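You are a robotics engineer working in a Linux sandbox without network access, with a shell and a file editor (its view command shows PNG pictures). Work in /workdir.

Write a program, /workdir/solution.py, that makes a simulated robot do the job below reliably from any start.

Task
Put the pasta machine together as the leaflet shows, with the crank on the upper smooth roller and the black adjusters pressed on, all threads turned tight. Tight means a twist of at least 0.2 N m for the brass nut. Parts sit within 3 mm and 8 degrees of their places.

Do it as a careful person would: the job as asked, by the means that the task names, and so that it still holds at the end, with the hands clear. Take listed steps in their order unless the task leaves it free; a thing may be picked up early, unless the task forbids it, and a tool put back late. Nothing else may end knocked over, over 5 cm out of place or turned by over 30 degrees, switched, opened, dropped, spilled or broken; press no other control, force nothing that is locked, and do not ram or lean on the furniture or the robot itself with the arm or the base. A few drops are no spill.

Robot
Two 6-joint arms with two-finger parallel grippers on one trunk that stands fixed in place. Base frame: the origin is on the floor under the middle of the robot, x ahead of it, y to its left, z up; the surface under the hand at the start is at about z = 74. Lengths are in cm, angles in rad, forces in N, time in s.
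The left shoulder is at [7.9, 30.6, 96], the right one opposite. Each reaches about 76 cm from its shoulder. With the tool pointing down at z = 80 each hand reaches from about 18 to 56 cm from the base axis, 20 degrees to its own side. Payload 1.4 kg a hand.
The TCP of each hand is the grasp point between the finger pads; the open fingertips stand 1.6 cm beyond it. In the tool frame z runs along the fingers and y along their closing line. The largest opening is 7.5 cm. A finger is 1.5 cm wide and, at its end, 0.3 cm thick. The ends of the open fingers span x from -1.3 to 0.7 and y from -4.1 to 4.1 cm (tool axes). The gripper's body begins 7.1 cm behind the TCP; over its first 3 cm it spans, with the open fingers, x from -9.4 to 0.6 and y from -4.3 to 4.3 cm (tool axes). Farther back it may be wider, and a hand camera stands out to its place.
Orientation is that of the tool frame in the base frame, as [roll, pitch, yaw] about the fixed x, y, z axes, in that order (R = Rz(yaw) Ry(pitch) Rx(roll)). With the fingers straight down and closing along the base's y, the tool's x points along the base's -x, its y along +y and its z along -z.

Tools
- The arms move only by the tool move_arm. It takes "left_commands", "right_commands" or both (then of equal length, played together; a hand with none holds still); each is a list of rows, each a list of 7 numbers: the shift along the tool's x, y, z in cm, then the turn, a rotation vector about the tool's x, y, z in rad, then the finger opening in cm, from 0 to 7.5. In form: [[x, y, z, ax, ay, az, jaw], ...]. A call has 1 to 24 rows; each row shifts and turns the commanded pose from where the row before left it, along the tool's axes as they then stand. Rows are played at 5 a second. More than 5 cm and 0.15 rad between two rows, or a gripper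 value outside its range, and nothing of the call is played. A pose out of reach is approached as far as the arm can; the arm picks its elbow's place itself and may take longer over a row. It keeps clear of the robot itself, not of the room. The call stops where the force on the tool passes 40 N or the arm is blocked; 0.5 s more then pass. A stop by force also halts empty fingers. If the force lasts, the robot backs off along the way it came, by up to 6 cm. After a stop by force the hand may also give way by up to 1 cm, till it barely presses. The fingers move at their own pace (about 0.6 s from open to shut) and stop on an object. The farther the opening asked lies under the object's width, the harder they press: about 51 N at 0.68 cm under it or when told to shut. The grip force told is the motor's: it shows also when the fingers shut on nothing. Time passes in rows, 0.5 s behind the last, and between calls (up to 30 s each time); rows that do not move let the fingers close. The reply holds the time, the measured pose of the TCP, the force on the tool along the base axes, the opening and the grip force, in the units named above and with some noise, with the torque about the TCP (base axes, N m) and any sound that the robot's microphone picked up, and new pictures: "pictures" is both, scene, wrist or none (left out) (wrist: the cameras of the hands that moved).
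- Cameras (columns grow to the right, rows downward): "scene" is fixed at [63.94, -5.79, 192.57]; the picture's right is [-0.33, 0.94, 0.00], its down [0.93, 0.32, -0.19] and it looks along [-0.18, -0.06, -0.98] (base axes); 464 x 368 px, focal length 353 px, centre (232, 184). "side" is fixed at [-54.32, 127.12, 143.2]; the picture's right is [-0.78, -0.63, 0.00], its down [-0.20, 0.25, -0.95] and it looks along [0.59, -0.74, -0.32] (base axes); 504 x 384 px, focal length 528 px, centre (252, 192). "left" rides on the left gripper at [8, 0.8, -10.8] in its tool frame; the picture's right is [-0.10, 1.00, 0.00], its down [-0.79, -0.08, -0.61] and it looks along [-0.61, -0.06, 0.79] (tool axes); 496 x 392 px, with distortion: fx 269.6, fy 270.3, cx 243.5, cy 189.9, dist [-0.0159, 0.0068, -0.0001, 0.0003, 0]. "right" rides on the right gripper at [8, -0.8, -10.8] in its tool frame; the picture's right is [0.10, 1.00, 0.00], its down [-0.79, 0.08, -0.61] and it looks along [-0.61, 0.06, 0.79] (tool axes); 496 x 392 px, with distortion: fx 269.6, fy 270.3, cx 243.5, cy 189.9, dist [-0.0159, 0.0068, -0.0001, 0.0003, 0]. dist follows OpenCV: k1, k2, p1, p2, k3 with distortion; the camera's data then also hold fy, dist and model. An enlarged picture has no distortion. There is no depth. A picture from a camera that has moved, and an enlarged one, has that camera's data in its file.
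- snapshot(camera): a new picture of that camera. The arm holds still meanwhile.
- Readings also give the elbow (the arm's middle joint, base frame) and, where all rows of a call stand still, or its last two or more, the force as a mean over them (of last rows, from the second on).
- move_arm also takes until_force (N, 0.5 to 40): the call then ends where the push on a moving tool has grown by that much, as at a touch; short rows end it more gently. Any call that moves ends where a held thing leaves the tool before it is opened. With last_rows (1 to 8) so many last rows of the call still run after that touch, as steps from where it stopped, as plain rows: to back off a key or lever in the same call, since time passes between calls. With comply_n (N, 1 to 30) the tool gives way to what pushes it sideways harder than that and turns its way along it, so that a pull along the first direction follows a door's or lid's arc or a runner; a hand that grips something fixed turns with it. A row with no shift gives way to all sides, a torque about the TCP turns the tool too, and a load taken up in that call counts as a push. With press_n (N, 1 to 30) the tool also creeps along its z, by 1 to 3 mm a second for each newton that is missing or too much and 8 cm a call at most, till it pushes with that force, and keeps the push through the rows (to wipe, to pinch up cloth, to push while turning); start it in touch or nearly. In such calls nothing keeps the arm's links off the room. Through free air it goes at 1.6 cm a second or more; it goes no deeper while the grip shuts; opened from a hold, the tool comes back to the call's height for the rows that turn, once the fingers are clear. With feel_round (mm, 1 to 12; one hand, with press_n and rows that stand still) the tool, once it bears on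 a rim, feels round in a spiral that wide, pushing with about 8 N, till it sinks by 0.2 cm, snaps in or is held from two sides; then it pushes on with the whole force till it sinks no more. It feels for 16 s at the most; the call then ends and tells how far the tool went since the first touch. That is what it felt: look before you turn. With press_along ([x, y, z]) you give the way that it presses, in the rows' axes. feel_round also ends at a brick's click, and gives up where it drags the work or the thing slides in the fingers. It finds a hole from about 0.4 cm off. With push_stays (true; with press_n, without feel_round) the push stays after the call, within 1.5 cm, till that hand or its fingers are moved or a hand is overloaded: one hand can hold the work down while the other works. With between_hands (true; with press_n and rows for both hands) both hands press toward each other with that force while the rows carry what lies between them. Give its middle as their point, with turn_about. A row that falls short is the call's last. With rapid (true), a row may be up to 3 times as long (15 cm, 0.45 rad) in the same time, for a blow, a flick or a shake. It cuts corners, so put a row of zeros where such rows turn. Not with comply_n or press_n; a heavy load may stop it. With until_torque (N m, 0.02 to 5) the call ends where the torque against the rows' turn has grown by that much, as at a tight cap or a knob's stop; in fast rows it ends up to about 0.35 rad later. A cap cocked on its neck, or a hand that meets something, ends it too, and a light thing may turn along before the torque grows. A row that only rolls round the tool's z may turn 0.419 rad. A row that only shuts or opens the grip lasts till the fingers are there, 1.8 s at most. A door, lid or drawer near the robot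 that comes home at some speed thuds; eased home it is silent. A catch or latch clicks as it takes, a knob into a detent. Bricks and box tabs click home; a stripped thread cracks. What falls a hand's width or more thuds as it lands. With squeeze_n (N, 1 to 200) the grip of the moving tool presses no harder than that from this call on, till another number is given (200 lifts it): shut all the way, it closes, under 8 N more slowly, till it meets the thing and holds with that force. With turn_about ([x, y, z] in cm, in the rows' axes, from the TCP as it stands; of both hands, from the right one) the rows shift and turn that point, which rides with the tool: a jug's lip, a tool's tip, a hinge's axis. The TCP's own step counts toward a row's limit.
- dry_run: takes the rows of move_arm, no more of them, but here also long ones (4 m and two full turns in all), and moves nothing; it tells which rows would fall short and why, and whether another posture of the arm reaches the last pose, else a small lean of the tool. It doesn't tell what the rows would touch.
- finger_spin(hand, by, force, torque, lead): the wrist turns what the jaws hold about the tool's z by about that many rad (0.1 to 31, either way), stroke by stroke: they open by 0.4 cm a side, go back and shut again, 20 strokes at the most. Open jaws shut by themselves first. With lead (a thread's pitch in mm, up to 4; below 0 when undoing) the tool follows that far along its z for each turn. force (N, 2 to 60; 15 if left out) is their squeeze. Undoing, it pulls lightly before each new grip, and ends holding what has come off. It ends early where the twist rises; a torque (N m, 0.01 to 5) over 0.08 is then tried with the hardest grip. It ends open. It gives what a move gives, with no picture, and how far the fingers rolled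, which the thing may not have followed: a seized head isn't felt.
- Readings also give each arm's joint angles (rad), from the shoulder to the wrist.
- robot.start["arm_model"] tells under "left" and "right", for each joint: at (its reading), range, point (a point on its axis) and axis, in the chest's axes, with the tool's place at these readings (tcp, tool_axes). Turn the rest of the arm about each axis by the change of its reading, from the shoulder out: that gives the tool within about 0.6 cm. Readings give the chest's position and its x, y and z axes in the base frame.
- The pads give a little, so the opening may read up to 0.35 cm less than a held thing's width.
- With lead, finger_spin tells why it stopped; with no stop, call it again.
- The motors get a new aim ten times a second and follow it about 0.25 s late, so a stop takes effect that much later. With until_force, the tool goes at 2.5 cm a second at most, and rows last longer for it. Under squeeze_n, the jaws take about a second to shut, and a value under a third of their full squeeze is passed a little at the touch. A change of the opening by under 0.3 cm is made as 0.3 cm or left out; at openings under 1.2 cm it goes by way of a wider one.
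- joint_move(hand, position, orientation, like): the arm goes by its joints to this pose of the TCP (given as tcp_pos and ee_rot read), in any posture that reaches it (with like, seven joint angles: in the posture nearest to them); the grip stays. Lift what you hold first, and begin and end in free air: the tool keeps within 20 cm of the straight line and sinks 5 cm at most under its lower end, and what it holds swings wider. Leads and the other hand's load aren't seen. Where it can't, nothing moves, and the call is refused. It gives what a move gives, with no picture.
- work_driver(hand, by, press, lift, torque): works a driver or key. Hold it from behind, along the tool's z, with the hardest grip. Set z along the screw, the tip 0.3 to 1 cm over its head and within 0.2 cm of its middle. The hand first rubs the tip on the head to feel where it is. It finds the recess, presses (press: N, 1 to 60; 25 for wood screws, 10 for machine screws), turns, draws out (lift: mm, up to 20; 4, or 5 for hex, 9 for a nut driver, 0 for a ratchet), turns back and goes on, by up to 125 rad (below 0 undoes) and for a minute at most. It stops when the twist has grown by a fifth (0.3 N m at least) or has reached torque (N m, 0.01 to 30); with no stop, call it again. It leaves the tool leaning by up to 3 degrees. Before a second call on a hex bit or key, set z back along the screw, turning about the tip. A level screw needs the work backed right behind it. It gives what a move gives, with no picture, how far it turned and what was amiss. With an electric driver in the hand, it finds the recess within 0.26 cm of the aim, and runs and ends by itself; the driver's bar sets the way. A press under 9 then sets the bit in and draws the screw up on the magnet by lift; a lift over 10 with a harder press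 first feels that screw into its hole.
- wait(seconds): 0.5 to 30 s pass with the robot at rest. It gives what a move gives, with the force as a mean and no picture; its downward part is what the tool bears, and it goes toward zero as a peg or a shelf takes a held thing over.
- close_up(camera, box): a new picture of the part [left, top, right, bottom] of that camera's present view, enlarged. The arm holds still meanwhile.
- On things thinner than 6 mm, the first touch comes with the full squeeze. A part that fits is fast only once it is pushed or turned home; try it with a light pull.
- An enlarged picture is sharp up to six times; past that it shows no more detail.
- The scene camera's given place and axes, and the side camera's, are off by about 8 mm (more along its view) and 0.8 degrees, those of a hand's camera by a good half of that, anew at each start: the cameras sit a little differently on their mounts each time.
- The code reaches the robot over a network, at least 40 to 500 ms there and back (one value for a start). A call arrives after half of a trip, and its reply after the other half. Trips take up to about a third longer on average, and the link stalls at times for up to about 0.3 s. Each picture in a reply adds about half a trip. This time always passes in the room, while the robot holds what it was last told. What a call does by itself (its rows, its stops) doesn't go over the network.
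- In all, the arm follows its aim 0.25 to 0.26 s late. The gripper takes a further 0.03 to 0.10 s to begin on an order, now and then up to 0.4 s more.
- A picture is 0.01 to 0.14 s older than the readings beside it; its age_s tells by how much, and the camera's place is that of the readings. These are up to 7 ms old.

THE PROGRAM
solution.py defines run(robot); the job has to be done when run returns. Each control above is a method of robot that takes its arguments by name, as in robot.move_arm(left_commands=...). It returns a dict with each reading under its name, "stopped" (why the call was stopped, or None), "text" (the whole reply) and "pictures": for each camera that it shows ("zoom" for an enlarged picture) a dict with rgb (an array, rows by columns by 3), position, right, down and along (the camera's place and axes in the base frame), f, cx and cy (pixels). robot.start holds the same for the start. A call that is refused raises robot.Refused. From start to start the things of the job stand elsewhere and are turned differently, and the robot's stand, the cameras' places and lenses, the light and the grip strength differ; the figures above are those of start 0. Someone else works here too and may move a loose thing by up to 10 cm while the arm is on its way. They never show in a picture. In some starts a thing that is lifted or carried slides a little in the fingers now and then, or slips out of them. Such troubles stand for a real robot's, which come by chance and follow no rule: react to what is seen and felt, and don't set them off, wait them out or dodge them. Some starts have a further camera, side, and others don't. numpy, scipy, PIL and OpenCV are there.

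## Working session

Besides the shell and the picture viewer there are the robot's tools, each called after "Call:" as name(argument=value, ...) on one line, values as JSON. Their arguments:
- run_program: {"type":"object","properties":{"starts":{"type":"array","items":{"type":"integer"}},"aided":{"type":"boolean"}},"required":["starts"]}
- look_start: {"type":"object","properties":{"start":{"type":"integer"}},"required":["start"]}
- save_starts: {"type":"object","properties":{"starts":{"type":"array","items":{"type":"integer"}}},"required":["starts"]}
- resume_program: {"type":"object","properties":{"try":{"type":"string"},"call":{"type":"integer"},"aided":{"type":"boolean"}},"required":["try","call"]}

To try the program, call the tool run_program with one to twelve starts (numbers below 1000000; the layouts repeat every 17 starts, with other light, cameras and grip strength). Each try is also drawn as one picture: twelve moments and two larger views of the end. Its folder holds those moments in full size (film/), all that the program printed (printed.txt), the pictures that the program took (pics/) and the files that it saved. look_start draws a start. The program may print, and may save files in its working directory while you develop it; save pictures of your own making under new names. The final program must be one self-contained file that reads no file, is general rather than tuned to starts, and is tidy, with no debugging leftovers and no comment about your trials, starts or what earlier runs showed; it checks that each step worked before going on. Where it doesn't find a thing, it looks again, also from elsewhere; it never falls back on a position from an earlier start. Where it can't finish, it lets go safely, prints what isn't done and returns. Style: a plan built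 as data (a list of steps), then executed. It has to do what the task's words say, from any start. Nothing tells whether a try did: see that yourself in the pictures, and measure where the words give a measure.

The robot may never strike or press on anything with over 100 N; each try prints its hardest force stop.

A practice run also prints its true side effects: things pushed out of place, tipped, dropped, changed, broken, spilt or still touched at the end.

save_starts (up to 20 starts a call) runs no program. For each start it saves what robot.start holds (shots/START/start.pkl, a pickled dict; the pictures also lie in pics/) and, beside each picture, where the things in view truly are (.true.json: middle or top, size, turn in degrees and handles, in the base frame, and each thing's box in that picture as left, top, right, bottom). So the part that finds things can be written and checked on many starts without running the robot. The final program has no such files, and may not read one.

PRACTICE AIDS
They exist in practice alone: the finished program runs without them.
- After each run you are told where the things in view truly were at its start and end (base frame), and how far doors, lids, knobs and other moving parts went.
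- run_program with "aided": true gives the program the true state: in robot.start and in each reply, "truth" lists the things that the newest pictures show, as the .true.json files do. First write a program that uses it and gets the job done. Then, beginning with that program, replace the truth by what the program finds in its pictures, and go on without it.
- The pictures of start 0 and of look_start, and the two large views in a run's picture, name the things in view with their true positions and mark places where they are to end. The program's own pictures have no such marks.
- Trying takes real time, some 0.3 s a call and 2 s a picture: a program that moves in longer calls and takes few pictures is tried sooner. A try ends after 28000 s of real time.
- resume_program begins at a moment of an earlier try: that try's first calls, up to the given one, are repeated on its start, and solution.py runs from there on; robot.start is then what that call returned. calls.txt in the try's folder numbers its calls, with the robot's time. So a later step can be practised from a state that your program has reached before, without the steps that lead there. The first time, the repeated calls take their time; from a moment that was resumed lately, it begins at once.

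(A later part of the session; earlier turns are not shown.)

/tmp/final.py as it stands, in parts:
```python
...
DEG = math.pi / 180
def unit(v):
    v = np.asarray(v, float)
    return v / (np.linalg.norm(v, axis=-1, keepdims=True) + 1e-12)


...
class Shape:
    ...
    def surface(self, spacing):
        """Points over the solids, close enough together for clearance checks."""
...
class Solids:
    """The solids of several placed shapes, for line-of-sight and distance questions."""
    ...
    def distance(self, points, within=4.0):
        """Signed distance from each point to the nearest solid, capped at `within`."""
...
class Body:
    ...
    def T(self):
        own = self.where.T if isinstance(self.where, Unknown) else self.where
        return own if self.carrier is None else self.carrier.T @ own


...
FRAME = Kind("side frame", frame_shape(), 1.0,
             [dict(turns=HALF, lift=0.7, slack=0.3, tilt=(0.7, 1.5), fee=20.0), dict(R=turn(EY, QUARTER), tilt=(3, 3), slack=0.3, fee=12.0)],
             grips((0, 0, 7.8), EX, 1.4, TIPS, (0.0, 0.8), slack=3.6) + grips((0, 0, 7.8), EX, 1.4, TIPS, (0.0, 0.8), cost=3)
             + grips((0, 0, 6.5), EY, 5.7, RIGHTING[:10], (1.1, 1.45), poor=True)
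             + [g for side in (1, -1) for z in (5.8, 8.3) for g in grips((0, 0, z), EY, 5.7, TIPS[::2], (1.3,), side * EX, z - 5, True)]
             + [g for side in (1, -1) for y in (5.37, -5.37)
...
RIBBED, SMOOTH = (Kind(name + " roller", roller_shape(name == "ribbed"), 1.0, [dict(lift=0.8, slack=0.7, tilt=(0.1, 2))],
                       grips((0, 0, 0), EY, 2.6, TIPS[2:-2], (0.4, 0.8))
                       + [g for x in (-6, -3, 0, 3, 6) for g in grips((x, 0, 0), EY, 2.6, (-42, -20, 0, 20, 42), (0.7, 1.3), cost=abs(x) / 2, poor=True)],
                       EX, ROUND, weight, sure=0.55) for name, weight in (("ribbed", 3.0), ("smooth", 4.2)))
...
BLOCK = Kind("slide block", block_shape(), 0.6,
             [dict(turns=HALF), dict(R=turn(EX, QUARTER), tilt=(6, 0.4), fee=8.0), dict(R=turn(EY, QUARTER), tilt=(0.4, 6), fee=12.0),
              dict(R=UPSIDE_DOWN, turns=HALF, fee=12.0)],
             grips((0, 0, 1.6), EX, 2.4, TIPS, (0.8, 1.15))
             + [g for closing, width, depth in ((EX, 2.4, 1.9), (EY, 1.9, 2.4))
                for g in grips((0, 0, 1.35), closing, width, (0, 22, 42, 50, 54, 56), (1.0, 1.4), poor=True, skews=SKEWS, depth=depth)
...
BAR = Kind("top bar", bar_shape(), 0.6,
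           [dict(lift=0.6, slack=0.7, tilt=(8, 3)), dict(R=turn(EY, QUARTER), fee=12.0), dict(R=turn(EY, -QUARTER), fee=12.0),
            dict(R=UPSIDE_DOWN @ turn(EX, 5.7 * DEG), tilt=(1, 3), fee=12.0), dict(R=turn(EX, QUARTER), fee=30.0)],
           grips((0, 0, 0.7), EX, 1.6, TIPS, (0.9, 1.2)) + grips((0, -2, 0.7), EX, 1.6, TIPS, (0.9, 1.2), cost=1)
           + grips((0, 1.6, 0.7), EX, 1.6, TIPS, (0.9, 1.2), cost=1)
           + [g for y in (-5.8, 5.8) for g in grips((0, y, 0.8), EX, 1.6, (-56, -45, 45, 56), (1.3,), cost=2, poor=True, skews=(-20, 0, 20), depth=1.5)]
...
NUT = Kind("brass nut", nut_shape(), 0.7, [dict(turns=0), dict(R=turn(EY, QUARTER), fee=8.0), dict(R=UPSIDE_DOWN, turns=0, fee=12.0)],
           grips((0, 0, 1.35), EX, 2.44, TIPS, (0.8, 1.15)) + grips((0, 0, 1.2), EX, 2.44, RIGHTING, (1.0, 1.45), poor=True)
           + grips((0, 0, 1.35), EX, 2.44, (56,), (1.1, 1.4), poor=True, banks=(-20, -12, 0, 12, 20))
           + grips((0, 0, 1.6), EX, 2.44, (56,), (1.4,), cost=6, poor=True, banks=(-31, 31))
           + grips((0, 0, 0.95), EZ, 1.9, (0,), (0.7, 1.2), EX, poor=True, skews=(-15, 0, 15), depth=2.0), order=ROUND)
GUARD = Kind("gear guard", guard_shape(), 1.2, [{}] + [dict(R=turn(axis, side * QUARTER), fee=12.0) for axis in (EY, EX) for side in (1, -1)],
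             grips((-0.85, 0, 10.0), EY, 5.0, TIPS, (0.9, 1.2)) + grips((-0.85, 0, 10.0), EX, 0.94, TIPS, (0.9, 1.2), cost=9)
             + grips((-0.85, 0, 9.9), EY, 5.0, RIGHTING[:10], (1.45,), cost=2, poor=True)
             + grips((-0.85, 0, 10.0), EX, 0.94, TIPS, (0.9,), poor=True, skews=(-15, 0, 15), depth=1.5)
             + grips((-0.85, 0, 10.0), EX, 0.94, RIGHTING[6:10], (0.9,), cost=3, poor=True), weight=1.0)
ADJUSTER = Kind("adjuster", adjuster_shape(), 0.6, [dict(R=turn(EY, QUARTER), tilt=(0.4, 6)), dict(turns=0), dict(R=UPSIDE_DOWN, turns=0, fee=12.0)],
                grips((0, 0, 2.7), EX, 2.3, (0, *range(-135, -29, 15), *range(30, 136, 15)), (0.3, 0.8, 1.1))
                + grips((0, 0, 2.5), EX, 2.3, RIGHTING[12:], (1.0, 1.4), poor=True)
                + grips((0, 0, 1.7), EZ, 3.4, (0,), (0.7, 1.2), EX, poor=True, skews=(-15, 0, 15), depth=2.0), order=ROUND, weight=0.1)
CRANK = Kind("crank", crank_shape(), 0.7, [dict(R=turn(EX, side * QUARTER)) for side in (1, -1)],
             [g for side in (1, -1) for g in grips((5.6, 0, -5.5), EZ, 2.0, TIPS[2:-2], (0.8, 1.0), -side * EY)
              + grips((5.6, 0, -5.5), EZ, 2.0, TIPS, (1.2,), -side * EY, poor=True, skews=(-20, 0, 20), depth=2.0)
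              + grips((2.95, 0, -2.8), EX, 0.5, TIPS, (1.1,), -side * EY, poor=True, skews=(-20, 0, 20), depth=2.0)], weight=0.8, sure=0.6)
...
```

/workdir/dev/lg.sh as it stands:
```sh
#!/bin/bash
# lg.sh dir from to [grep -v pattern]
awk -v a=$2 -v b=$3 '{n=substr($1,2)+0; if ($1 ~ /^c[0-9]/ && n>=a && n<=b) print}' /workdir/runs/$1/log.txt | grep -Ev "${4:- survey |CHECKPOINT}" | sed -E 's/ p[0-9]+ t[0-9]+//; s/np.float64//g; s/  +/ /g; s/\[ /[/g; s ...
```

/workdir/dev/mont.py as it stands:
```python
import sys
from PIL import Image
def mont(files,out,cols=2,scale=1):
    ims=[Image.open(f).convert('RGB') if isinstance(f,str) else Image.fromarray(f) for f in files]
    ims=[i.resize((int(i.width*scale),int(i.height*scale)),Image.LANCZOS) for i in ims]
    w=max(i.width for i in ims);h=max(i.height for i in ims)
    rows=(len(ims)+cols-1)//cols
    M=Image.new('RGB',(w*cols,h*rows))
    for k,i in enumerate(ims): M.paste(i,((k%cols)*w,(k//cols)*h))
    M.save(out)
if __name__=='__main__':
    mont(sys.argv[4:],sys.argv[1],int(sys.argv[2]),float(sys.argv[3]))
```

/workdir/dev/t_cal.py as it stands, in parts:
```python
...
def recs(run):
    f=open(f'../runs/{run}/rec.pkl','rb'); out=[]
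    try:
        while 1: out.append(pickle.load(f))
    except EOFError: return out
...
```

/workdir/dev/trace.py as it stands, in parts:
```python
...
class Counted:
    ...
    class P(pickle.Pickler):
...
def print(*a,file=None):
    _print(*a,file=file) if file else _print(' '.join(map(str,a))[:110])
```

```bash
cd /workdir; bash dev/lg.sh 054_start108 353 367 | cut -c1-200; bash dev/lg.sh 054_start108 413 720 'survey (gear|side|rib|smo|top|cra|bra|adj|rol|fra|bar)|sight' | cut -c1-200 | head -70; ls runs/054_start108/view*
```

```text
c353 measure slide block support .85 seen 140 [-.01 -0. .16] [.07 -.11 -.16]
c353 STEP fit the front slide block at the guard end
c357 rivals [((.89), 1.0, .0, 0)]
c357 thing slide block score .89 [.22 .15 .13] turn .4 [61.56 35.13 75.24]
c357 pick left slide block off .29 .4 room 1.04 margin .36
c367 TROUBLE the fingers missed the slide block 
c413 survey slide block [([57.4, 43.1, 75.1], 89, (.83)), ([62.9, 37.8, 75.1], 133, (.5))]
c413 STEP fit the front slide block at the guard end
c416 rivals [((.94), 1.0, .0, 0)]
c416 thing slide block score .94 [-.08 .25 .01] turn 1.1 [57.33 43.39 75.13]
c416 pick left slide block off .26 1.1 room .99 margin .69
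c424 held slide block support .94 seen 160 [.01 .05 .06] [-.17 -.45 .29] width 2.28
c427 held slide block support .93 seen 135 [.01 .01 -.02] [.02 -.05 -0.] width 2.28
c427 approach room [.38 1.28] [1.02 .95] [.56 .05 3.] [-.17 -.25 -.47]
c428 move [2.4 .7] [0. 0. 0.] .0 -> [-.04 -.05 .85] [.33 .3 -.2] [-.7, -.1, 1.4]
c429 move [-.3] [0. 0. 0.] .0 -> [.03 -.01 -.05] [.52 -.09 -.18] [-.9, 1.1, 4.1]
c430 move -1.2 [.01 -.01 0.] .0 -> [.07 0. -.05] [.58 -.05 -.12] [-1.3, 1.0, 10.8]
c434 measure slide block support .84 seen 132 [.02 -0. .08] [.07 .39 .1]
c434 CHECKPOINT 13 real 666 cpu 83
c434 STEP fit the front slide block at the crank end
c449 survey slide block [([62.9, 37.8, 75.1], 133, (.47))]
c464 survey slide block [([62.9, 37.8, 75.1], 133, (.5))]
c479 survey slide block [([62.9, 37.8, 75.1], 133, (.49))]
c482 rivals [((.37), .89, .0, 0), ((.47), .7, .0, 0), ((.33), .84, .0, 0), ((.42), 1.0, .0, 1), ((.38), .68, .0, 1), ((.49), .67, .0, 2), ((.3), .37, .0, 2), ((.39), .65, .0, 3)]
c482 thing slide block score .56 [-.29 -0. .21] turn 116.7 [62.61 37.78 75.33]
c482 pick left slide block off 2.48 116.7 room -3.86 margin -3.48
c484 rivals [((.49), .67, .0, 2), ((.52), .84, .0, 0), ((.4), .5, .0, 1), ((.33), .51, .0, 2), ((.48), .67, .0, 2), ((.25), 1.0, .0, 3), ((.32), .5, .0, 3)]
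c484 thing slide block score .56 [.05 -.02 .12] turn .7 [62.67 37.77 75.45]
c484 pick left slide block off .12 .7 room .82 margin .79
c492 held slide block support .53 seen 144 [-.18 .03 -.11] [-.14 1.88 .38] width 1.8
c492 held slide block support .71 seen 141 [.42 .05 .62] [1.36 -33.1 1.69] width 1.8
c493 held slide block support .56 seen 142 [-.58 -0. -.43] [.16 .69 -.16] width 1.8
c493 held slide block support .64 seen 137 [-.68 .01 -.32] [.49 -7.34 -.84] width 1.8
c497 held slide block support .75 seen 144 [0. 0. 0.] [.01 -.22 0.] width 1.8
c499 put slide block [.52 -.5 .43]
c505 rivals [((.43), 1.0, .0, 2), ((.32), 1.0, .0, 0), ((.34), 1.0, .0, 1), ((.24), .34, .0, 1), ((.15), .17, .0, 2), ((.51), 1.0, .0, 2), ((.28), 1.0, .0, 3), ((.34), 1.0, .0, 3)]
c505 thing slide block score .43 [.23 .18 -0.] turn 177.3 [37.25 -10.81 75.37]
c507 rivals [((.34), 1.0, .0, 2), ((.34), .78, .0, 0), ((.31), 1.0, .0, 0), ((.43), 1.0, .0, 1), ((.24), 1.0, .0, 1), ((.4), 1.0, .0, 2), ((.41), 1.0, .0, 2), ((.42), 1.0, .0, 3)]
c507 thing slide block score .34 [-.01 .2 0.] turn 176.8 [37.01 -10.8 75.37]
c507 TROUBLE the slide block is not where it was 
c523 survey slide block []
c538 survey slide block []
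c553 survey slide block []
c553 STEP fit the front slide block at the crank end
c568 survey slide block []
c583 survey slide block []
c599 survey slide block []
c602 scan slide block [43.25 4.86 76.37] []
c604 scan slide block [43.25 4.86 76.37] []
c607 scan slide block [45.75 17.61 76.36] []
c610 scan slide block [40.74 -7.9 76.37] []
c612 scan slide block [38. -40. 75.17] []
c614 scan slide block [58. -40. 75.17] []
c616 scan slide block [38. -20. 75.17] []
c618 scan slide block [58. -20. 75.17] []
c620 scan slide block [38. -0. 75.17] []
c622 scan slide block [58. -0. 75.17] []
c625 scan slide block [38. 20. 75.17] []
c627 scan slide block [58. 20. 75.17] []
c629 scan slide block [38. 40. 75.17] []
c631 scan slide block [58. 40. 75.17] []
c633 scan slide block [38. 57. 75.17] []
c635 scan slide block [58. 57. 75.17] []
c651 survey slide block []
c666 survey slide block []
c681 survey slide block []
c691 STEP fit the front slide block at the crank end
c706 survey slide block []
runs/054_start108/view_1001.pkl
runs/054_start108/view_1016.pkl
runs/054_start108/view_1067.pkl
runs/054_start108/view_1082.pkl
runs/054_start108/view_1098.pkl
runs/054_start108/view_112.pkl
runs/054_start108/view_1124.pkl
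runs/054_start108/view_1139.pkl
runs/054_start108/view_1154.pkl
runs/054_start108/view_1206.pkl
runs/054_start108/view_1221.pkl
runs/054_start108/view_1237.pkl
runs/054_start108/view_1263.pkl
runs/054_start108/view_1278.pkl
runs/054_start108/view_1293.pkl
runs/054_start108/view_1345.pkl
runs/054_start108/view_1361.pkl
runs/054_start108/view_1376.pkl
runs/054_start108/view_1401.pkl
runs/054_start108/view_1416.pkl
runs/054_start108/view_1431.pkl
runs/054_start108/view_158.pkl
runs/054_start108/view_17.pkl
runs/054_start108/view_383.pkl
runs/054_start108/view_398.pkl
runs/054_start108/view_413.pkl
runs/054_start108/view_449.pkl
runs/054_start108/view_464.pkl
runs/054_start108/view_479.pkl
runs/054_start108/view_523.pkl
runs/054_start108/view_538.pkl
runs/054_start108/view_553.pkl
runs/054_start108/view_568.pkl
runs/054_start108/view_583.pkl
runs/054_start108/view_599.pkl
runs/054_start108/view_651.pkl
runs/054_start108/view_666.pkl
runs/054_start108/view_681.pkl
runs/054_start108/view_706.pkl
runs/054_start108/view_722.pkl
runs/054_start108/view_737.pkl
runs/054_start108/view_790.pkl
runs/054_start108/view_805.pkl
runs/054_start108/view_820.pkl
runs/054_start108/view_846.pkl
runs/054_start108/view_862.pkl
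runs/054_start108/view_877.pkl
runs/054_start108/view_928.pkl
runs/054_start108/view_943.pkl
runs/054_start108/view_958.pkl
runs/054_start108/view_986.pkl
```

```bash
cd /workdir; o=runs/054_start108/ov; ls $o | grep -E "^0(35|36|48|49|50|61)" | grep jpg | tr '\n' ' '; python3 dev/mont.py /tmp/m.jpg 4 0.7 $o/0357_slide_block.jpg $o/0482_slide_block.jpg $o/0484_slide_block.jpg $o/0492_held.jpg $o/0493_held.jpg $o/0497_held.jpg $o/0505_slide_block.jpg $o/0507_slide_block.jpg $o/0610_scan.jpg $o/0616_scan.jpg $o/0620_scan.jpg; cd dev; python3 - <<'E'
from t_cal import *
R=recs('054_start108')
k=[i for i,x in enumerate(R) if x[0]=='reach' and np.linalg.norm(x[2])>.4]
for i in k: print(i,R[i])
E
sed -n '355,368p' ../runs/054_start108/calls.txt
```

```text
0353_measure.jpg 0357_slide_block.jpg 0482_slide_block.jpg 0484_slide_block.jpg 0492_held.jpg 0493_held.jpg 0497_held.jpg 0505_slide_block.jpg 0507_slide_block.jpg 0610_machine.jpg 0610_scan.jpg 0612_scan.jpg 0614_machine.jpg 0614_scan.jpg 0616_machine.jpg 0616_scan.jpg 0618_machine.jpg 0618_scan.jpg 77 ('reach', 'left', array([ 0.324, -0.327,  0.268]))
100 ('reach', 'right', array([-0.063, -0.02 , -0.637]))
102 ('reach', 'right', array([-0.318, -0.095, -0.774]))
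116 ('reach', 'right', array([-0.375,  0.094, -0.671]))
133 ('reach', 'left', array([-0.386,  0.145, -0.376]))
141 ('reach', 'left', array([0.532, 0.132, 0.263]))
204 ('reach', 'right', array([-0.387, -0.145, -0.194]))
216 ('reach', 'left', array([-0.833,  0.175, -1.039]))
218 ('reach', 'left', array([ 0.436, -0.021,  0.311]))
220 ('reach', 'left', array([ 0.494, -0.162,  0.333]))
222 ('reach', 'left', array([0.386, 0.007, 0.746]))
224 ('reach', 'left', array([-0.463, -0.06 , -0.53 ]))
267 ('reach', 'left', array([ 0.323, -0.313,  0.337]))
269 ('reach', 'left', array([ 0.584, -0.221,  0.345]))
355 737.4 s move_arm
356 741.6 s move_arm
357 741.9 s close_up
358 744.3 s move_arm
359 746.2 s move_arm
360 747.5 s move_arm
361 749.5 s move_arm
362 751.0 s move_arm
363 752.6 s move_arm
364 754.8 s move_arm
365 756.0 s move_arm
366 757.6 s move_arm
367 759.8 s move_arm
368 761.1 s wait
```

View /tmp/m.jpg

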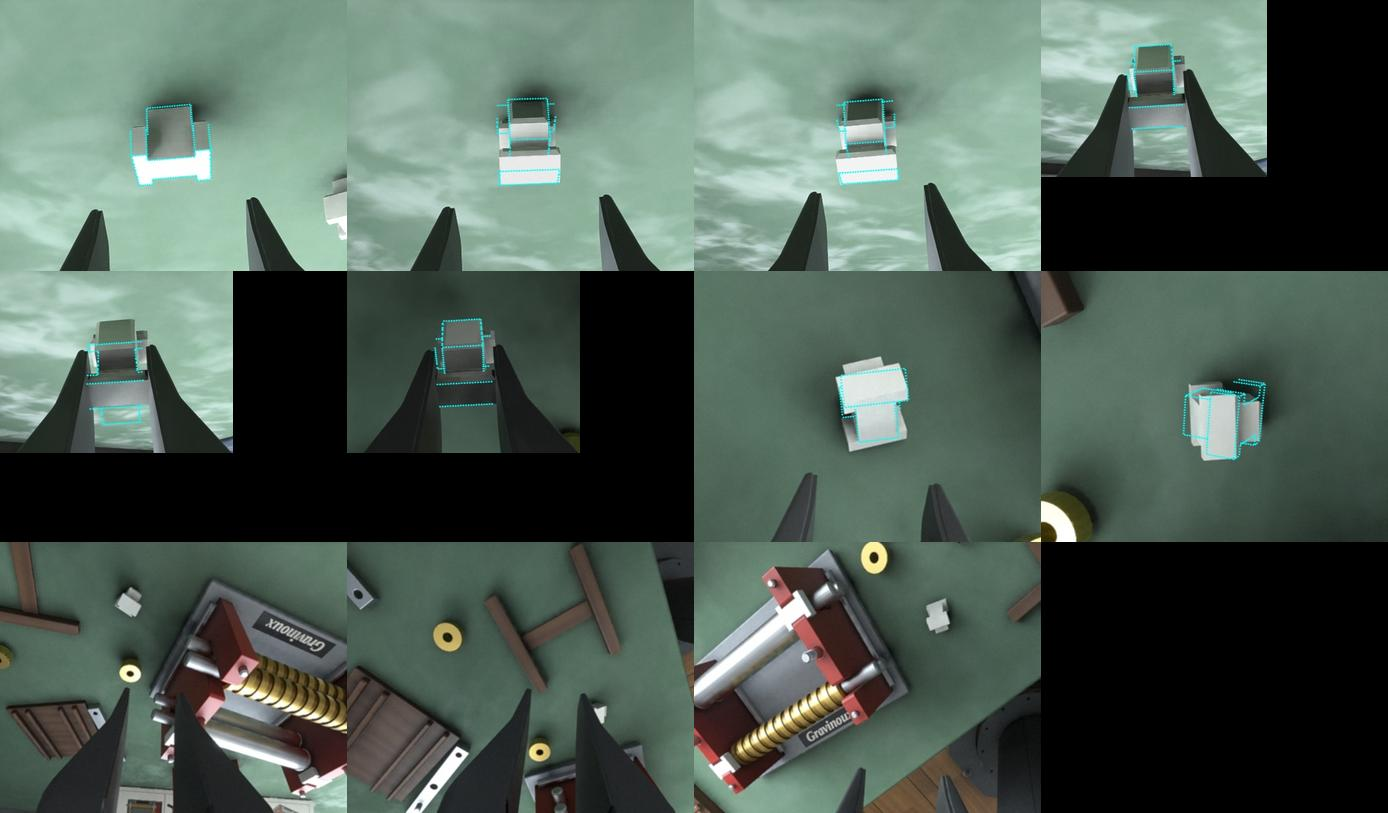

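```bash
cd /workdir/dev; grep -n "def block_shape" -A14 ../src/d_parts.py; python3 - <<'E'
from t_cal import *
np.set_printoptions(precision=2,suppress=True,linewidth=200)
R=recs('054_start108')
for i in range(208,226):
    if R[i][0]=='friction':
        _,hand,read,way,own,lead,pred,mv,miss,n,rest=R[i]
        np.set_printoptions(precision=0); print(i,hand,'q',(read*100),'way',way,'mv',mv*1e3,'\n      lead',lead*1e3,'pred',pred*1e3,'miss',miss*1e3,n,rest); np.set_printoptions(precision=2)
    else: print(i,R[i][:3] if R[i][0]=='reach' else R[i][0])
E
python3 - <<'E'
import cv2
o='/workdir/runs/054_start108/ov/'
import pickle,numpy as np
ims=[cv2.imdecode(pickle.load(open(o+n+'.pkl','rb'))['rgb'],1)[:,:,::-1] for n in ('0357_slide_block','0482_slide_block','0505_slide_block','0507_slide_block')]
ims=[cv2.resize(i[100:310,150:360],None,fx=1.8,fy=1.8,interpolation=cv2.INTER_CUBIC) for i in ims]
cv2.imwrite('/tmp/m.jpg',np.hstack(ims))
E
```

```text
42:def block_shape(long=1.2, inner=0.73, waist=0.6, wide=0.94, tall=1.91, under=1.0, foot=0.71):
43-    """Origin under the middle; x across the frame that it straddles."""
44-    half = [(long, -wide), (long, wide), (inner, wide), (inner, waist)]
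45-    half += [(-x, y) for x, y in half[:1:-1]]
46-    outline = half + [(-x, -y) for x, y in half]
47-    s = Shape(0.08).prism(2, outline, under, tall, (False, True), False)
48-    s.box((-foot, foot), (-waist, waist), (0, under), caps=(True, False)).block((-long, long), (-waist, waist), (under, tall))
49-    for side in (-1, 1):
50-        x = sorted((side * inner, side * long))
51-        s.box(x, (-wide, wide), (under, tall), caps=(False, False))
52-        s.line((side * long, -wide, under), (side * long, wide, under), side * EX, -EZ)
53-    return s.tint(WHITE, (-0.8, 0, 0.8), (-0.3, 0.3), tall).finish()
54-
55-
56-def with_pin(s):
208 ('reach', 'right', array([0.04, 0.07, 0.07]))
209 right q [102.  77. 148.  54. 184.  74.] way [ 0. -1. -1.  1.  0.  0.] mv [  1. -47. -31.  82.   1.   1.] 
      lead [  1. -38. -25.  28.   1.   5.] pred [  1. -34. -27.  28.   1.   6.] miss [-1. -5.  2. -0. -1. -1.] 6 2
210 right q [ 63.  70. 124.  90. 186.  82.] way [-1.  1.  1. -1.  1.  1.] mv [-386.  -79. -246.  359.   16.   79.] 
      lead [ -5.  31.   9. -21.  10.  11.] pred [ -5.  30.  11. -22.  17.  20.] miss [ 1.  1. -2.  0. -6. -9.] 13 2
211 sight
212 sight
213 right q [-17. -27. 195. 129. 159.   3.] way [-1. -1.  1.  1. -1. -1.] mv [-836. -930.  690.  364. -263. -799.] 
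      lead [-19. -13.   8.  25. -18. -25.] pred [ -5. -18.   9.  25. -14. -12.] miss [-15.   5.  -1.   1.  -4. -13.] 15 1
214 left q [  6. 109.  88.  87. 211. 108.] way [ 1.  1. -1. -1.  1.  1.] mv [  244.  1367. -1071.  -412.   527.  1123.] 
      lead [  6.  22.  -3. -29.  23.  17.] pred [  7.  30. -21. -16.  21.  16.] miss [ -1.  -8.  19. -13.   2.   1.] 15 2
215 left q [  3. 112.  86.  81. 211. 104.] way [-1.  1. -1. -1. -1. -1.] mv [-23.  32. -21. -69.  -4. -36.] 
      lead [ -9.  33.   5. -18. -21. -16.] pred [ -7.  23.  -8. -28. -21. -16.] miss [-3. 11. 14. 11.  0.  0.] 5 1
216 ('reach', 'left', array([-0.83,  0.18, -1.04]))
217 left q [  3. 113.  90.  81. 211. 104.] way [-1.  1.  1.  1.  0.  0.] mv [-3.  4. 38.  5. -1.  0.] 
      lead [-8. 38. -9. 24.  2.  0.] pred [-9. 31. 14. 19.  1.  0.] miss [  1.   7. -24.   6.   2.   0.] 4 1
218 ('reach', 'left', array([ 0.44, -0.02,  0.31]))
219 left q [  3. 113.  90.  81. 211. 104.] way [ 0.  1. -1.  1.  1.  0.] mv [-2. -1.  3. -1.  2. -0.] 
      lead [  0.  44. -30.  29.  22.   0.] pred [-1. 37. -5. 24. 22.  0.] miss [  3.   8. -26.   6.   0.   0.] 1 1
220 ('reach', 'left', array([ 0.49, -0.16,  0.33]))
221 left q [  1. 120.  85.  78. 210. 101.] way [-1.  1. -1. -1. -1. -1.] mv [-19.  71. -50. -28.  -9. -25.] 
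      lead [ -7.  29. -12. -20. -17. -14.] pred [ -8.  40.  -9. -18. -21. -16.] miss [  1. -12.  -3.  -2.   4.   2.] 5 1
222 ('reach', 'left', array([0.39, 0.01, 0.75]))
223 left q [  1. 117.  85.  77. 210. 102.] way [ 1. -1. -1. -1.  1.  1.] mv [ -1. -19.  -6. -13.   2.   1.] 
      lead [  8. -35.  -9. -10.  24.  17.] pred [  7. -43. -12. -20.  22.  16.] miss [ 2.  8.  3. 11.  2.  0.] 1 1
224 ('reach', 'left', array([-0.46, -0.06, -0.53]))
225 left q [  2. 118.  86.  78. 211. 102.] way [1. 1. 1. 1. 1. 0.] mv [ 2.  4. 11. 13.  4.  1.] 
      lead [ 8. 34. -1. 23. 22. -0.] pred [ 8. 31.  7. 26. 24.  1.] miss [ 0.  4. -8. -3. -2. -1.] 1 1
```

View /tmp/m.jpg

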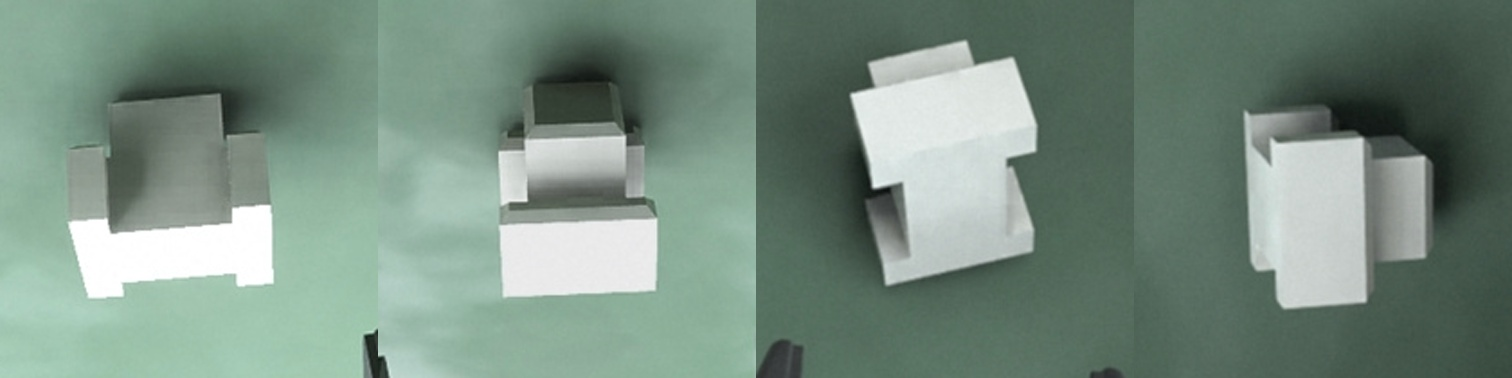

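```bash
cd /workdir/dev; sed -n 1,119p ../src/d_parts.py | grep -vE "^\s*$" | cut -c1-170; cat > t_stable.py <<'E'
from t_cal import *
from scipy.spatial import ConvexHull
rng=np.random.default_rng(0)
for kind in (BLOCK,NUT,ADJUSTER,BAR,CRANK,GUARD,FRAME,RIBBED):
    S=Solids([(kind.shape,np.eye(4))]); P=kind.shape.surface(0.08 if kind.shape.radius<3 else 0.15)
    lo,hi=P.min(0),P.max(0); X=rng.uniform(lo,hi,(200000,3)); com=X[S.distance(X,0.5)<=0].mean(0)
    H=ConvexHull(P,qhull_options='QJ'); N,D=H.equations[:,:3],H.equations[:,3]
    # roll down from random directions: minimise height of com
    V=P[H.vertices]-com
    dirs=unit(rng.normal(size=(1500,3)))
    for step in np.geomspace(.05,.002,160):
        k=(dirs@V.T).argmax(1); v=V[k]; g=v-(v*dirs).sum(1,keepdims=True)*dirs
        dirs=unit(dirs-step*unit(g))
    out=[]
    for d in dirs:
        for o in out:
            if (kind.twins[:,:3,:3]@d@o[0]).max()>math.cos(5*DEG): o[1]+=1; break
        else: out.append([d,1])
    print(kind.name,'com',com.round(2))
    for d,n in sorted(out,key=lambda o:-o[1])[:9]:
        errs=[math.degrees(math.acos(min(1,((r.T@kind.twins)[:,2,:3]@-d).max()))) for r in kind.rests]
        print('   down',d.round(2),'share %.0f%%'%(n/15),'h %.2f'%(V@d).max(),'nearest rest',int(np.argmin(errs)),'off %.0f'%min(errs))
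E
python3 t_stable.py
```

```text
# ---------------------------------------------------------------- the parts of the kit
def base_shape(plate=1.2, ease=0.08, rod=8.3, rod_r=0.39, rod_top=13.2, gauge=1.03, ridge=1.82, half=0.24, length=6.0,
               outer=-13.2, end_y=6.16, end_a=-13.46, end_b=-9.76, label_x=4.5, label_a=-7.14, label_b=-5.34):
    """Origin on the table midway between the rods; x toward the crank, y toward the smooth rollers."""
    s = Shape(0.3).box((-14 + ease, 10.4 - ease), (-7.5 + ease, 7.5 - ease), (ease, plate - ease), sides=False, soft=True)
    s.prism(2, [(-label_x, label_a), (label_x, label_a), (label_x, label_b), (-label_x, label_b)], plate, plate, (False, True), False)
    rails = [((outer - half, outer + half), (-length, length))]
    for side in (-1, 1):
        s.rod(2, (side * rod, 0), plate, rod_top, rod_r, (False, False)).hole(2, (side * rod, 0), rod_top, rod_r - 0.08)
        rails.append(((end_a, end_b), (side * end_y - half, side * end_y + half)))
        rails += [((side * rod + off - half, side * rod + off + half), (-length, length)) for off in (-gauge, gauge)]
    for x, y in rails:
        s.box(x, y, (plate, ridge), caps=(False, True), sides=False)
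    return s.tint(STEEL, (-11.5, -6, -2, 2, 6), (-4, 0, 6.5), plate).finish()
def frame_shape(thick=0.7, wide=6.6, tall=9.6, slot=3.5, gapw=0.65, floor=3.7, pin=5.7, pin_r=0.3, pin_top=10.2, bore=0.44):
    """Origin at the middle of the lower edge; x across the plate."""
    outline = [(-wide, 0), (wide, 0), (wide, tall)]
    for y in (slot, -slot):
        outline += [(y + gapw, tall), (y + gapw, floor), (y - gapw, floor), (y - gapw, tall)]
    s = Shape(0.2).prism(0, outline + [(-wide, tall)], -thick, thick).hole(2, (0, 0), tall, bore)
    s.block((-thick, thick), (-wide, wide), (0, floor)).block((-thick, thick), (gapw - slot, slot - gapw), (0, tall))
    for side in (-1, 1):
        s.block((-thick, thick), (side * (slot + gapw), side * wide), (0, tall))
        s.rod(2, (0, side * pin), tall, pin_top, pin_r, (False, True))
    return s.tint(RED, 0, (-5, -1.8, 1.8, 5), (3, 6, 9)).finish()
def roller_shape(ribbed, body=7.5, radius=1.25, bevel=0.2, axle=0.58, tip=11.2, gear_a=-10.08, gear_b=-9.25, gear_r=1.3):
    """Origin at the middle of the drum; x toward the plain end."""
    s = Shape(0.2).rod(0, (0, 0), -body, body, radius, bevel=bevel)
    s.rod(0, (0, 0), body, tip, axle, (False, True)).rod(0, (0, 0), gear_b, -body, axle, (False, False))
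    s.rod(0, (0, 0), gear_a, gear_b, gear_r, (False, False), False).hole(0, (0, 0), gear_a, axle - 0.04, -1)
    for level, sign in ((gear_a + 0.08, -1), (gear_b, 1)):
        s.circle(0, (0, 0), level, gear_r - 0.1, (0, sign), (1, 0.5 * sign), soft=True)
    s.tint(BRASS if ribbed else STEEL, (-6, -3.6, -1.2, 1.2, 3.6, 6), (-0.4, 0.4)).tint(STEEL, (-8.3, 8.5, 10))
    return s.tint(BLACK, -9.7, (-0.7, 0, 0.7), (-0.5, 0.5)).finish()
def block_shape(long=1.2, inner=0.73, waist=0.6, wide=0.94, tall=1.91, under=1.0, foot=0.71):
    """Origin under the middle; x across the frame that it straddles."""
    half = [(long, -wide), (long, wide), (inner, wide), (inner, waist)]
    half += [(-x, y) for x, y in half[:1:-1]]
    outline = half + [(-x, -y) for x, y in half]
    s = Shape(0.08).prism(2, outline, under, tall, (False, True), False)
    s.box((-foot, foot), (-waist, waist), (0, under), caps=(True, False)).block((-long, long), (-waist, waist), (under, tall))
    for side in (-1, 1):
        x = sorted((side * inner, side * long))
        s.box(x, (-wide, wide), (under, tall), caps=(False, False))
        s.line((side * long, -wide, under), (side * long, wide, under), side * EX, -EZ)
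    return s.tint(WHITE, (-0.8, 0, 0.8), (-0.3, 0.3), tall).finish()
def with_pin(s):
    """Adds the top bar's pin for the adjuster."""
    return s.rod(2, (0, 3.5), 1.18, 2.17, 0.33, (False, True))
def bar_shape(wide=0.785, long=6.58, low=0.02, thick=1.18, bore=0.43, eye=5.7, eye_r=0.35):
    """Origin under the middle hole; the adjuster's pin stands toward +y."""
    s = with_pin(Shape(0.12).box((-wide, wide), (-long, long), (low, thick)))
    for y, radius in ((-eye, eye_r), (0, bore), (eye, eye_r)):
        s.hole(2, (0, y), thick, radius).hole(2, (0, y), 0, radius, -1)
    return s.tint(STEEL, (-0.3, 0.3), (-4.6, -3, -1.3, 1.3, 2.5, 4.6), 0.9).finish()
def nut_shape(neck=0.8, neck_r=0.8, radius=1.22, tall=1.9, bore=0.42):
    s = Shape(0.08).rod(2, (0, 0), 0, neck, neck_r, (True, False)).rod(2, (0, 0), neck, tall, radius)
    return s.hole(2, (0, 0), tall, bore).hole(2, (0, 0), 0, bore, -1).tint(BRASS, (-0.6, 0.6), (-0.6, 0.6), 1.5).finish()
def guard_shape(deep=1.6, wide=5.8, tall=9.0, wall=0.3, grip_a=-1.32, grip_b=-0.38, grip_y=2.5, top=10.8):
    """Origin under the middle; open toward +x."""
    s = Shape(0.2).prism(2, [(-deep, -wide), (deep, -wide), (deep, wide), (-deep, wide)], 0, tall, (False, True))
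    s.line((-deep, -wide, 0), (-deep, wide, 0), -EX, -EX)
    s.block((-deep, wall - deep), (-wide, wide), (0, tall)).block((-deep, deep), (-wide, wide), (tall - wall, tall))
    for side in (-1, 1):
        s.block((-deep, deep), (side * (wide - wall), side * wide), (0, tall))
        s.line((-deep, side * wide, 0), (deep, side * wide, 0), side * EY, side * EY)
    return s.box((grip_a, grip_b), (-grip_y, grip_y), (tall, top)).tint(RED, -1.4, (-5, 0, 5), (2, 5)).tint(RED, (-1, 1), (-5, 0, 5), 8.8).finish()
def adjuster_shape(stem=2.0, stem_r=0.75, radius=1.15, tall=3.4):
    """Origin at the mouth of the socket; z toward the knob."""
    s = Shape(0.08).rod(2, (0, 0), 0, stem, stem_r, (True, False)).rod(2, (0, 0), stem, tall, radius)
    return s.tint(BLACK, 0, 0, (0.4, 1.2)).tint(BLACK, (-0.5, 0.5), (-0.5, 0.5), 2.8).finish()
def crank_shape(hub=3.2, hub_r=0.95, bore=0.65, seam=2.1, arm=2.7, arm_w=0.6, throw=5.5, over=6.25, grip_r=1.0, end=8.0):
    """Origin at the mouth of the socket; x along the axle, the arm toward -z."""
    s = Shape(0.12).rod(0, (0, 0), 0, hub, hub_r).hole(0, (0, 0), 0, bore, -1).circle(0, (0, 0), seam, hub_r, (1, 0))
    s.box((arm, hub), (-arm_w, arm_w), (-over, -0.8))
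    s.tint(STEEL, (0.6, 1.6, 2.6)).tint(STEEL, 2.95, 0, (-2, -4)).tint(WOOD, (4, 5.5, 7), 0, -throw)
    return s.rod(0, (0, -throw), hub, end, grip_r, bevel=0.2).finish()
def roller_rack_shape(inner=7.7, outer=9.05, long=11.25, floor=0.6, wall=2.0, lug=3.0):
    s = Shape(0.3).block((-inner, inner), (-long, long), (0, floor))
    for side in (-1, 1):
        x = sorted((side * inner, side * outer))
        s.box(x, (-long, long), (0, wall), sides=False, soft=True).line((-inner, side * long, floor), (inner, side * long, floor), EZ, side * EY)
        for y in (-9.75, -3.25, 3.25, 9.75):
            s.block(x, (y - 1.4, y - 0.65), (wall, lug)).block(x, (y + 0.65, y + 1.4), (wall, lug))
    return s.tint(WOOD, (-8.4, -4, 4, 8.4), (-6.5, 0, 6.5), 1).finish()
def frame_rack_shape(wide=6.5, long=6.25, floor=0.8, rib=1.6):
    s = Shape(0.3).box((-wide, wide), (-long, long), (0, floor), sides=False, soft=True)
    for x in (-4.55, -2.45, 2.45, 4.55):
        s.block((x - 0.25, x + 0.25), (-long, long), (floor, rib))
    return s.tint(WOOD, (-5.7, -1, 1, 5.7), (-5, 0, 5), floor).finish()
def bar_rack_shape(wide=5.0, inner=3.6, outer=4.8, tall=1.2, web=0.8, web_top=0.6):
    s = Shape(0.2).box((-web, web), (-inner, inner), (0, web_top), caps=(False, True), sides=False)
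    s.box((-wide, wide), (-outer, -inner), (0, tall)).box((-wide, wide), (inner, outer), (0, tall))
    return s.tint(WOOD, (-4, -2, 0, 2, 4), (-4.2, 4.2), 1).tint(WOOD, 0, (-2, 0, 2), 0.5).finish()
slide block com [ 0.   -0.    1.13]
   down [-0. -1. -0.] share 20% h 0.94 nearest rest 1 off 0
   down [-0.   -0.95 -0.32] share 20% h 0.93 nearest rest 1 off 19
   down [ 0. -0.  1.] share 19% h 0.78 nearest rest 3 off 0
   down [ 0.9  -0.   -0.44] share 16% h 1.13 nearest rest 2 off 26
   down [-1. -0. -0.] share 11% h 1.20 nearest rest 2 off 0
   down [-0.  0. -1.] share 8% h 1.13 nearest rest 0 off 0
   down [ 0.   -0.22  0.98] share 1% h 0.97 nearest rest 3 off 13
   down [-0.   -0.84  0.55] share 0% h 1.22 nearest rest 1 off 33
   down [-0.    0.97  0.23] share 0% h 1.10 nearest rest 1 off 13
brass nut com [-0.    0.    1.13]
   down [-0.99 -0.15 -0.  ] share 37% h 1.22 nearest rest 1 off 1
   down [ 0.88  0.13 -0.47] share 28% h 1.23 nearest rest 1 off 28
   down [0. 0. 1.] share 25% h 0.77 nearest rest 2 off 0
   down [ 0. -0. -1.] share 10% h 1.13 nearest rest 0 off 0
adjuster com [-0.   -0.    2.06]
   down [-0.24  0.95 -0.19] share 46% h 1.14 nearest rest 0 off 11
   down [-0.05 -1.   -0.  ] share 39% h 1.15 nearest rest 0 off 2
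   down [0. 0. 1.] share 12% h 1.35 nearest rest 2 off 0
   down [ 0.  0. -1.] share 3% h 2.06 nearest rest 1 off 0
top bar com [-0.    0.05  0.62]
   down [ 0.  0. -1.] share 10% h 0.61 nearest rest 0 off 0
   down [-0.  -0.1  1. ] share 9% h 1.24 nearest rest 3 off 11
   down [1. 0. 0.] share 9% h 0.79 nearest rest 1 off 0
   down [-1.  0. -0.] share 9% h 0.78 nearest rest 2 off 0
   down [0.92 0.   0.39] share 6% h 0.96 nearest rest 1 off 23
   down [-0.91 -0.    0.42] share 6% h 0.96 nearest rest 2 off 25
   down [ 0.76  0.   -0.65] share 2% h 0.98 nearest rest 1 off 41
   down [ 0.89  0.   -0.45] share 2% h 0.97 nearest rest 1 off 27
   down [-0.51  0.   -0.86] share 2% h 0.91 nearest rest 0 off 31
crank com [ 3.96 -0.01 -3.45]
   down [-0.   -1.    0.01] share 32% h 0.98 nearest rest 0 off 0
   down [0.   1.   0.01] share 30% h 0.99 nearest rest 1 off 1
   down [-0.89 -0.   -0.45] share 5% h 2.40 nearest rest 0 off 90
   down [0.75 0.03 0.66] share 2% h 2.34 nearest rest 1 off 89
   down [0.29 0.92 0.26] share 2% h 1.60 nearest rest 1 off 23
   down [0.72 0.28 0.64] share 2% h 2.31 nearest rest 1 off 74
   down [ 0.4  -0.85  0.35] share 1% h 1.79 nearest rest 0 off 32
   down [0.61 0.59 0.54] share 1% h 2.14 nearest rest 1 off 54
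   down [0.46 0.78 0.41] share 1% h 1.91 nearest rest 1 off 38
gear guard com [-0.76  0.01  5.82]
   down [-1. -0.  0.] share 41% h 0.85 nearest rest 2 off 0
   down [1. 0. 0.] share 26% h 2.37 nearest rest 1 off 0
   down [ 0.  0. -1.] share 6% h 5.82 nearest rest 0 off 0
   down [-0.  1.  0.] share 5% h 5.80 nearest rest 4 off 0
   down [-0. -0.  1.] share 4% h 4.98 nearest rest 3 off 90
   down [ 0. -1. -0.] share 4% h 5.81 nearest rest 3 off 0
   down [ 0.76 -0.    0.65] share 3% h 3.86 nearest rest 1 off 40
   down [ 0.85 -0.    0.53] share 3% h 3.69 nearest rest 1 off 32
   down [-0.    0.48  0.88] share 1% h 5.57 nearest rest 4 off 61
side frame com [-0.   -0.    4.55]
   down [-1. -0.  0.] share 77% h 0.71 nearest rest 1 off 0
   down [-0.  1. -0.] share 4% h 6.60 nearest rest 1 off 90
   down [ 0.  0. -1.] share 3% h 4.56 nearest rest 0 off 0
   down [-0.98 -0.   -0.18] share 1% h 1.53 nearest rest 1 off 11
   down [-0.99  0.    0.17] share 1% h 1.57 nearest rest 1 off 10
   down [-0.87 -0.    0.5 ] share 1% h 3.12 nearest rest 1 off 30
   down [-0.45 -0.   -0.89] share 1% h 4.39 nearest rest 0 off 27
   down [-0.27  0.   -0.96] share 1% h 4.57 nearest rest 0 off 16
   down [-0.76 -0.   -0.65] share 1% h 3.49 nearest rest 1 off 41
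ribbed roller com [-0.25  0.   -0.  ]
   down [ 0.    1.   -0.04] share 99% h 1.27 nearest rest 0 off 2
   down [-1. -0.  0.] share 1% h 9.84 nearest rest 0 off 90
   down [ 1.  0. -0.] share 0% h 11.45 nearest rest 0 off 90
```

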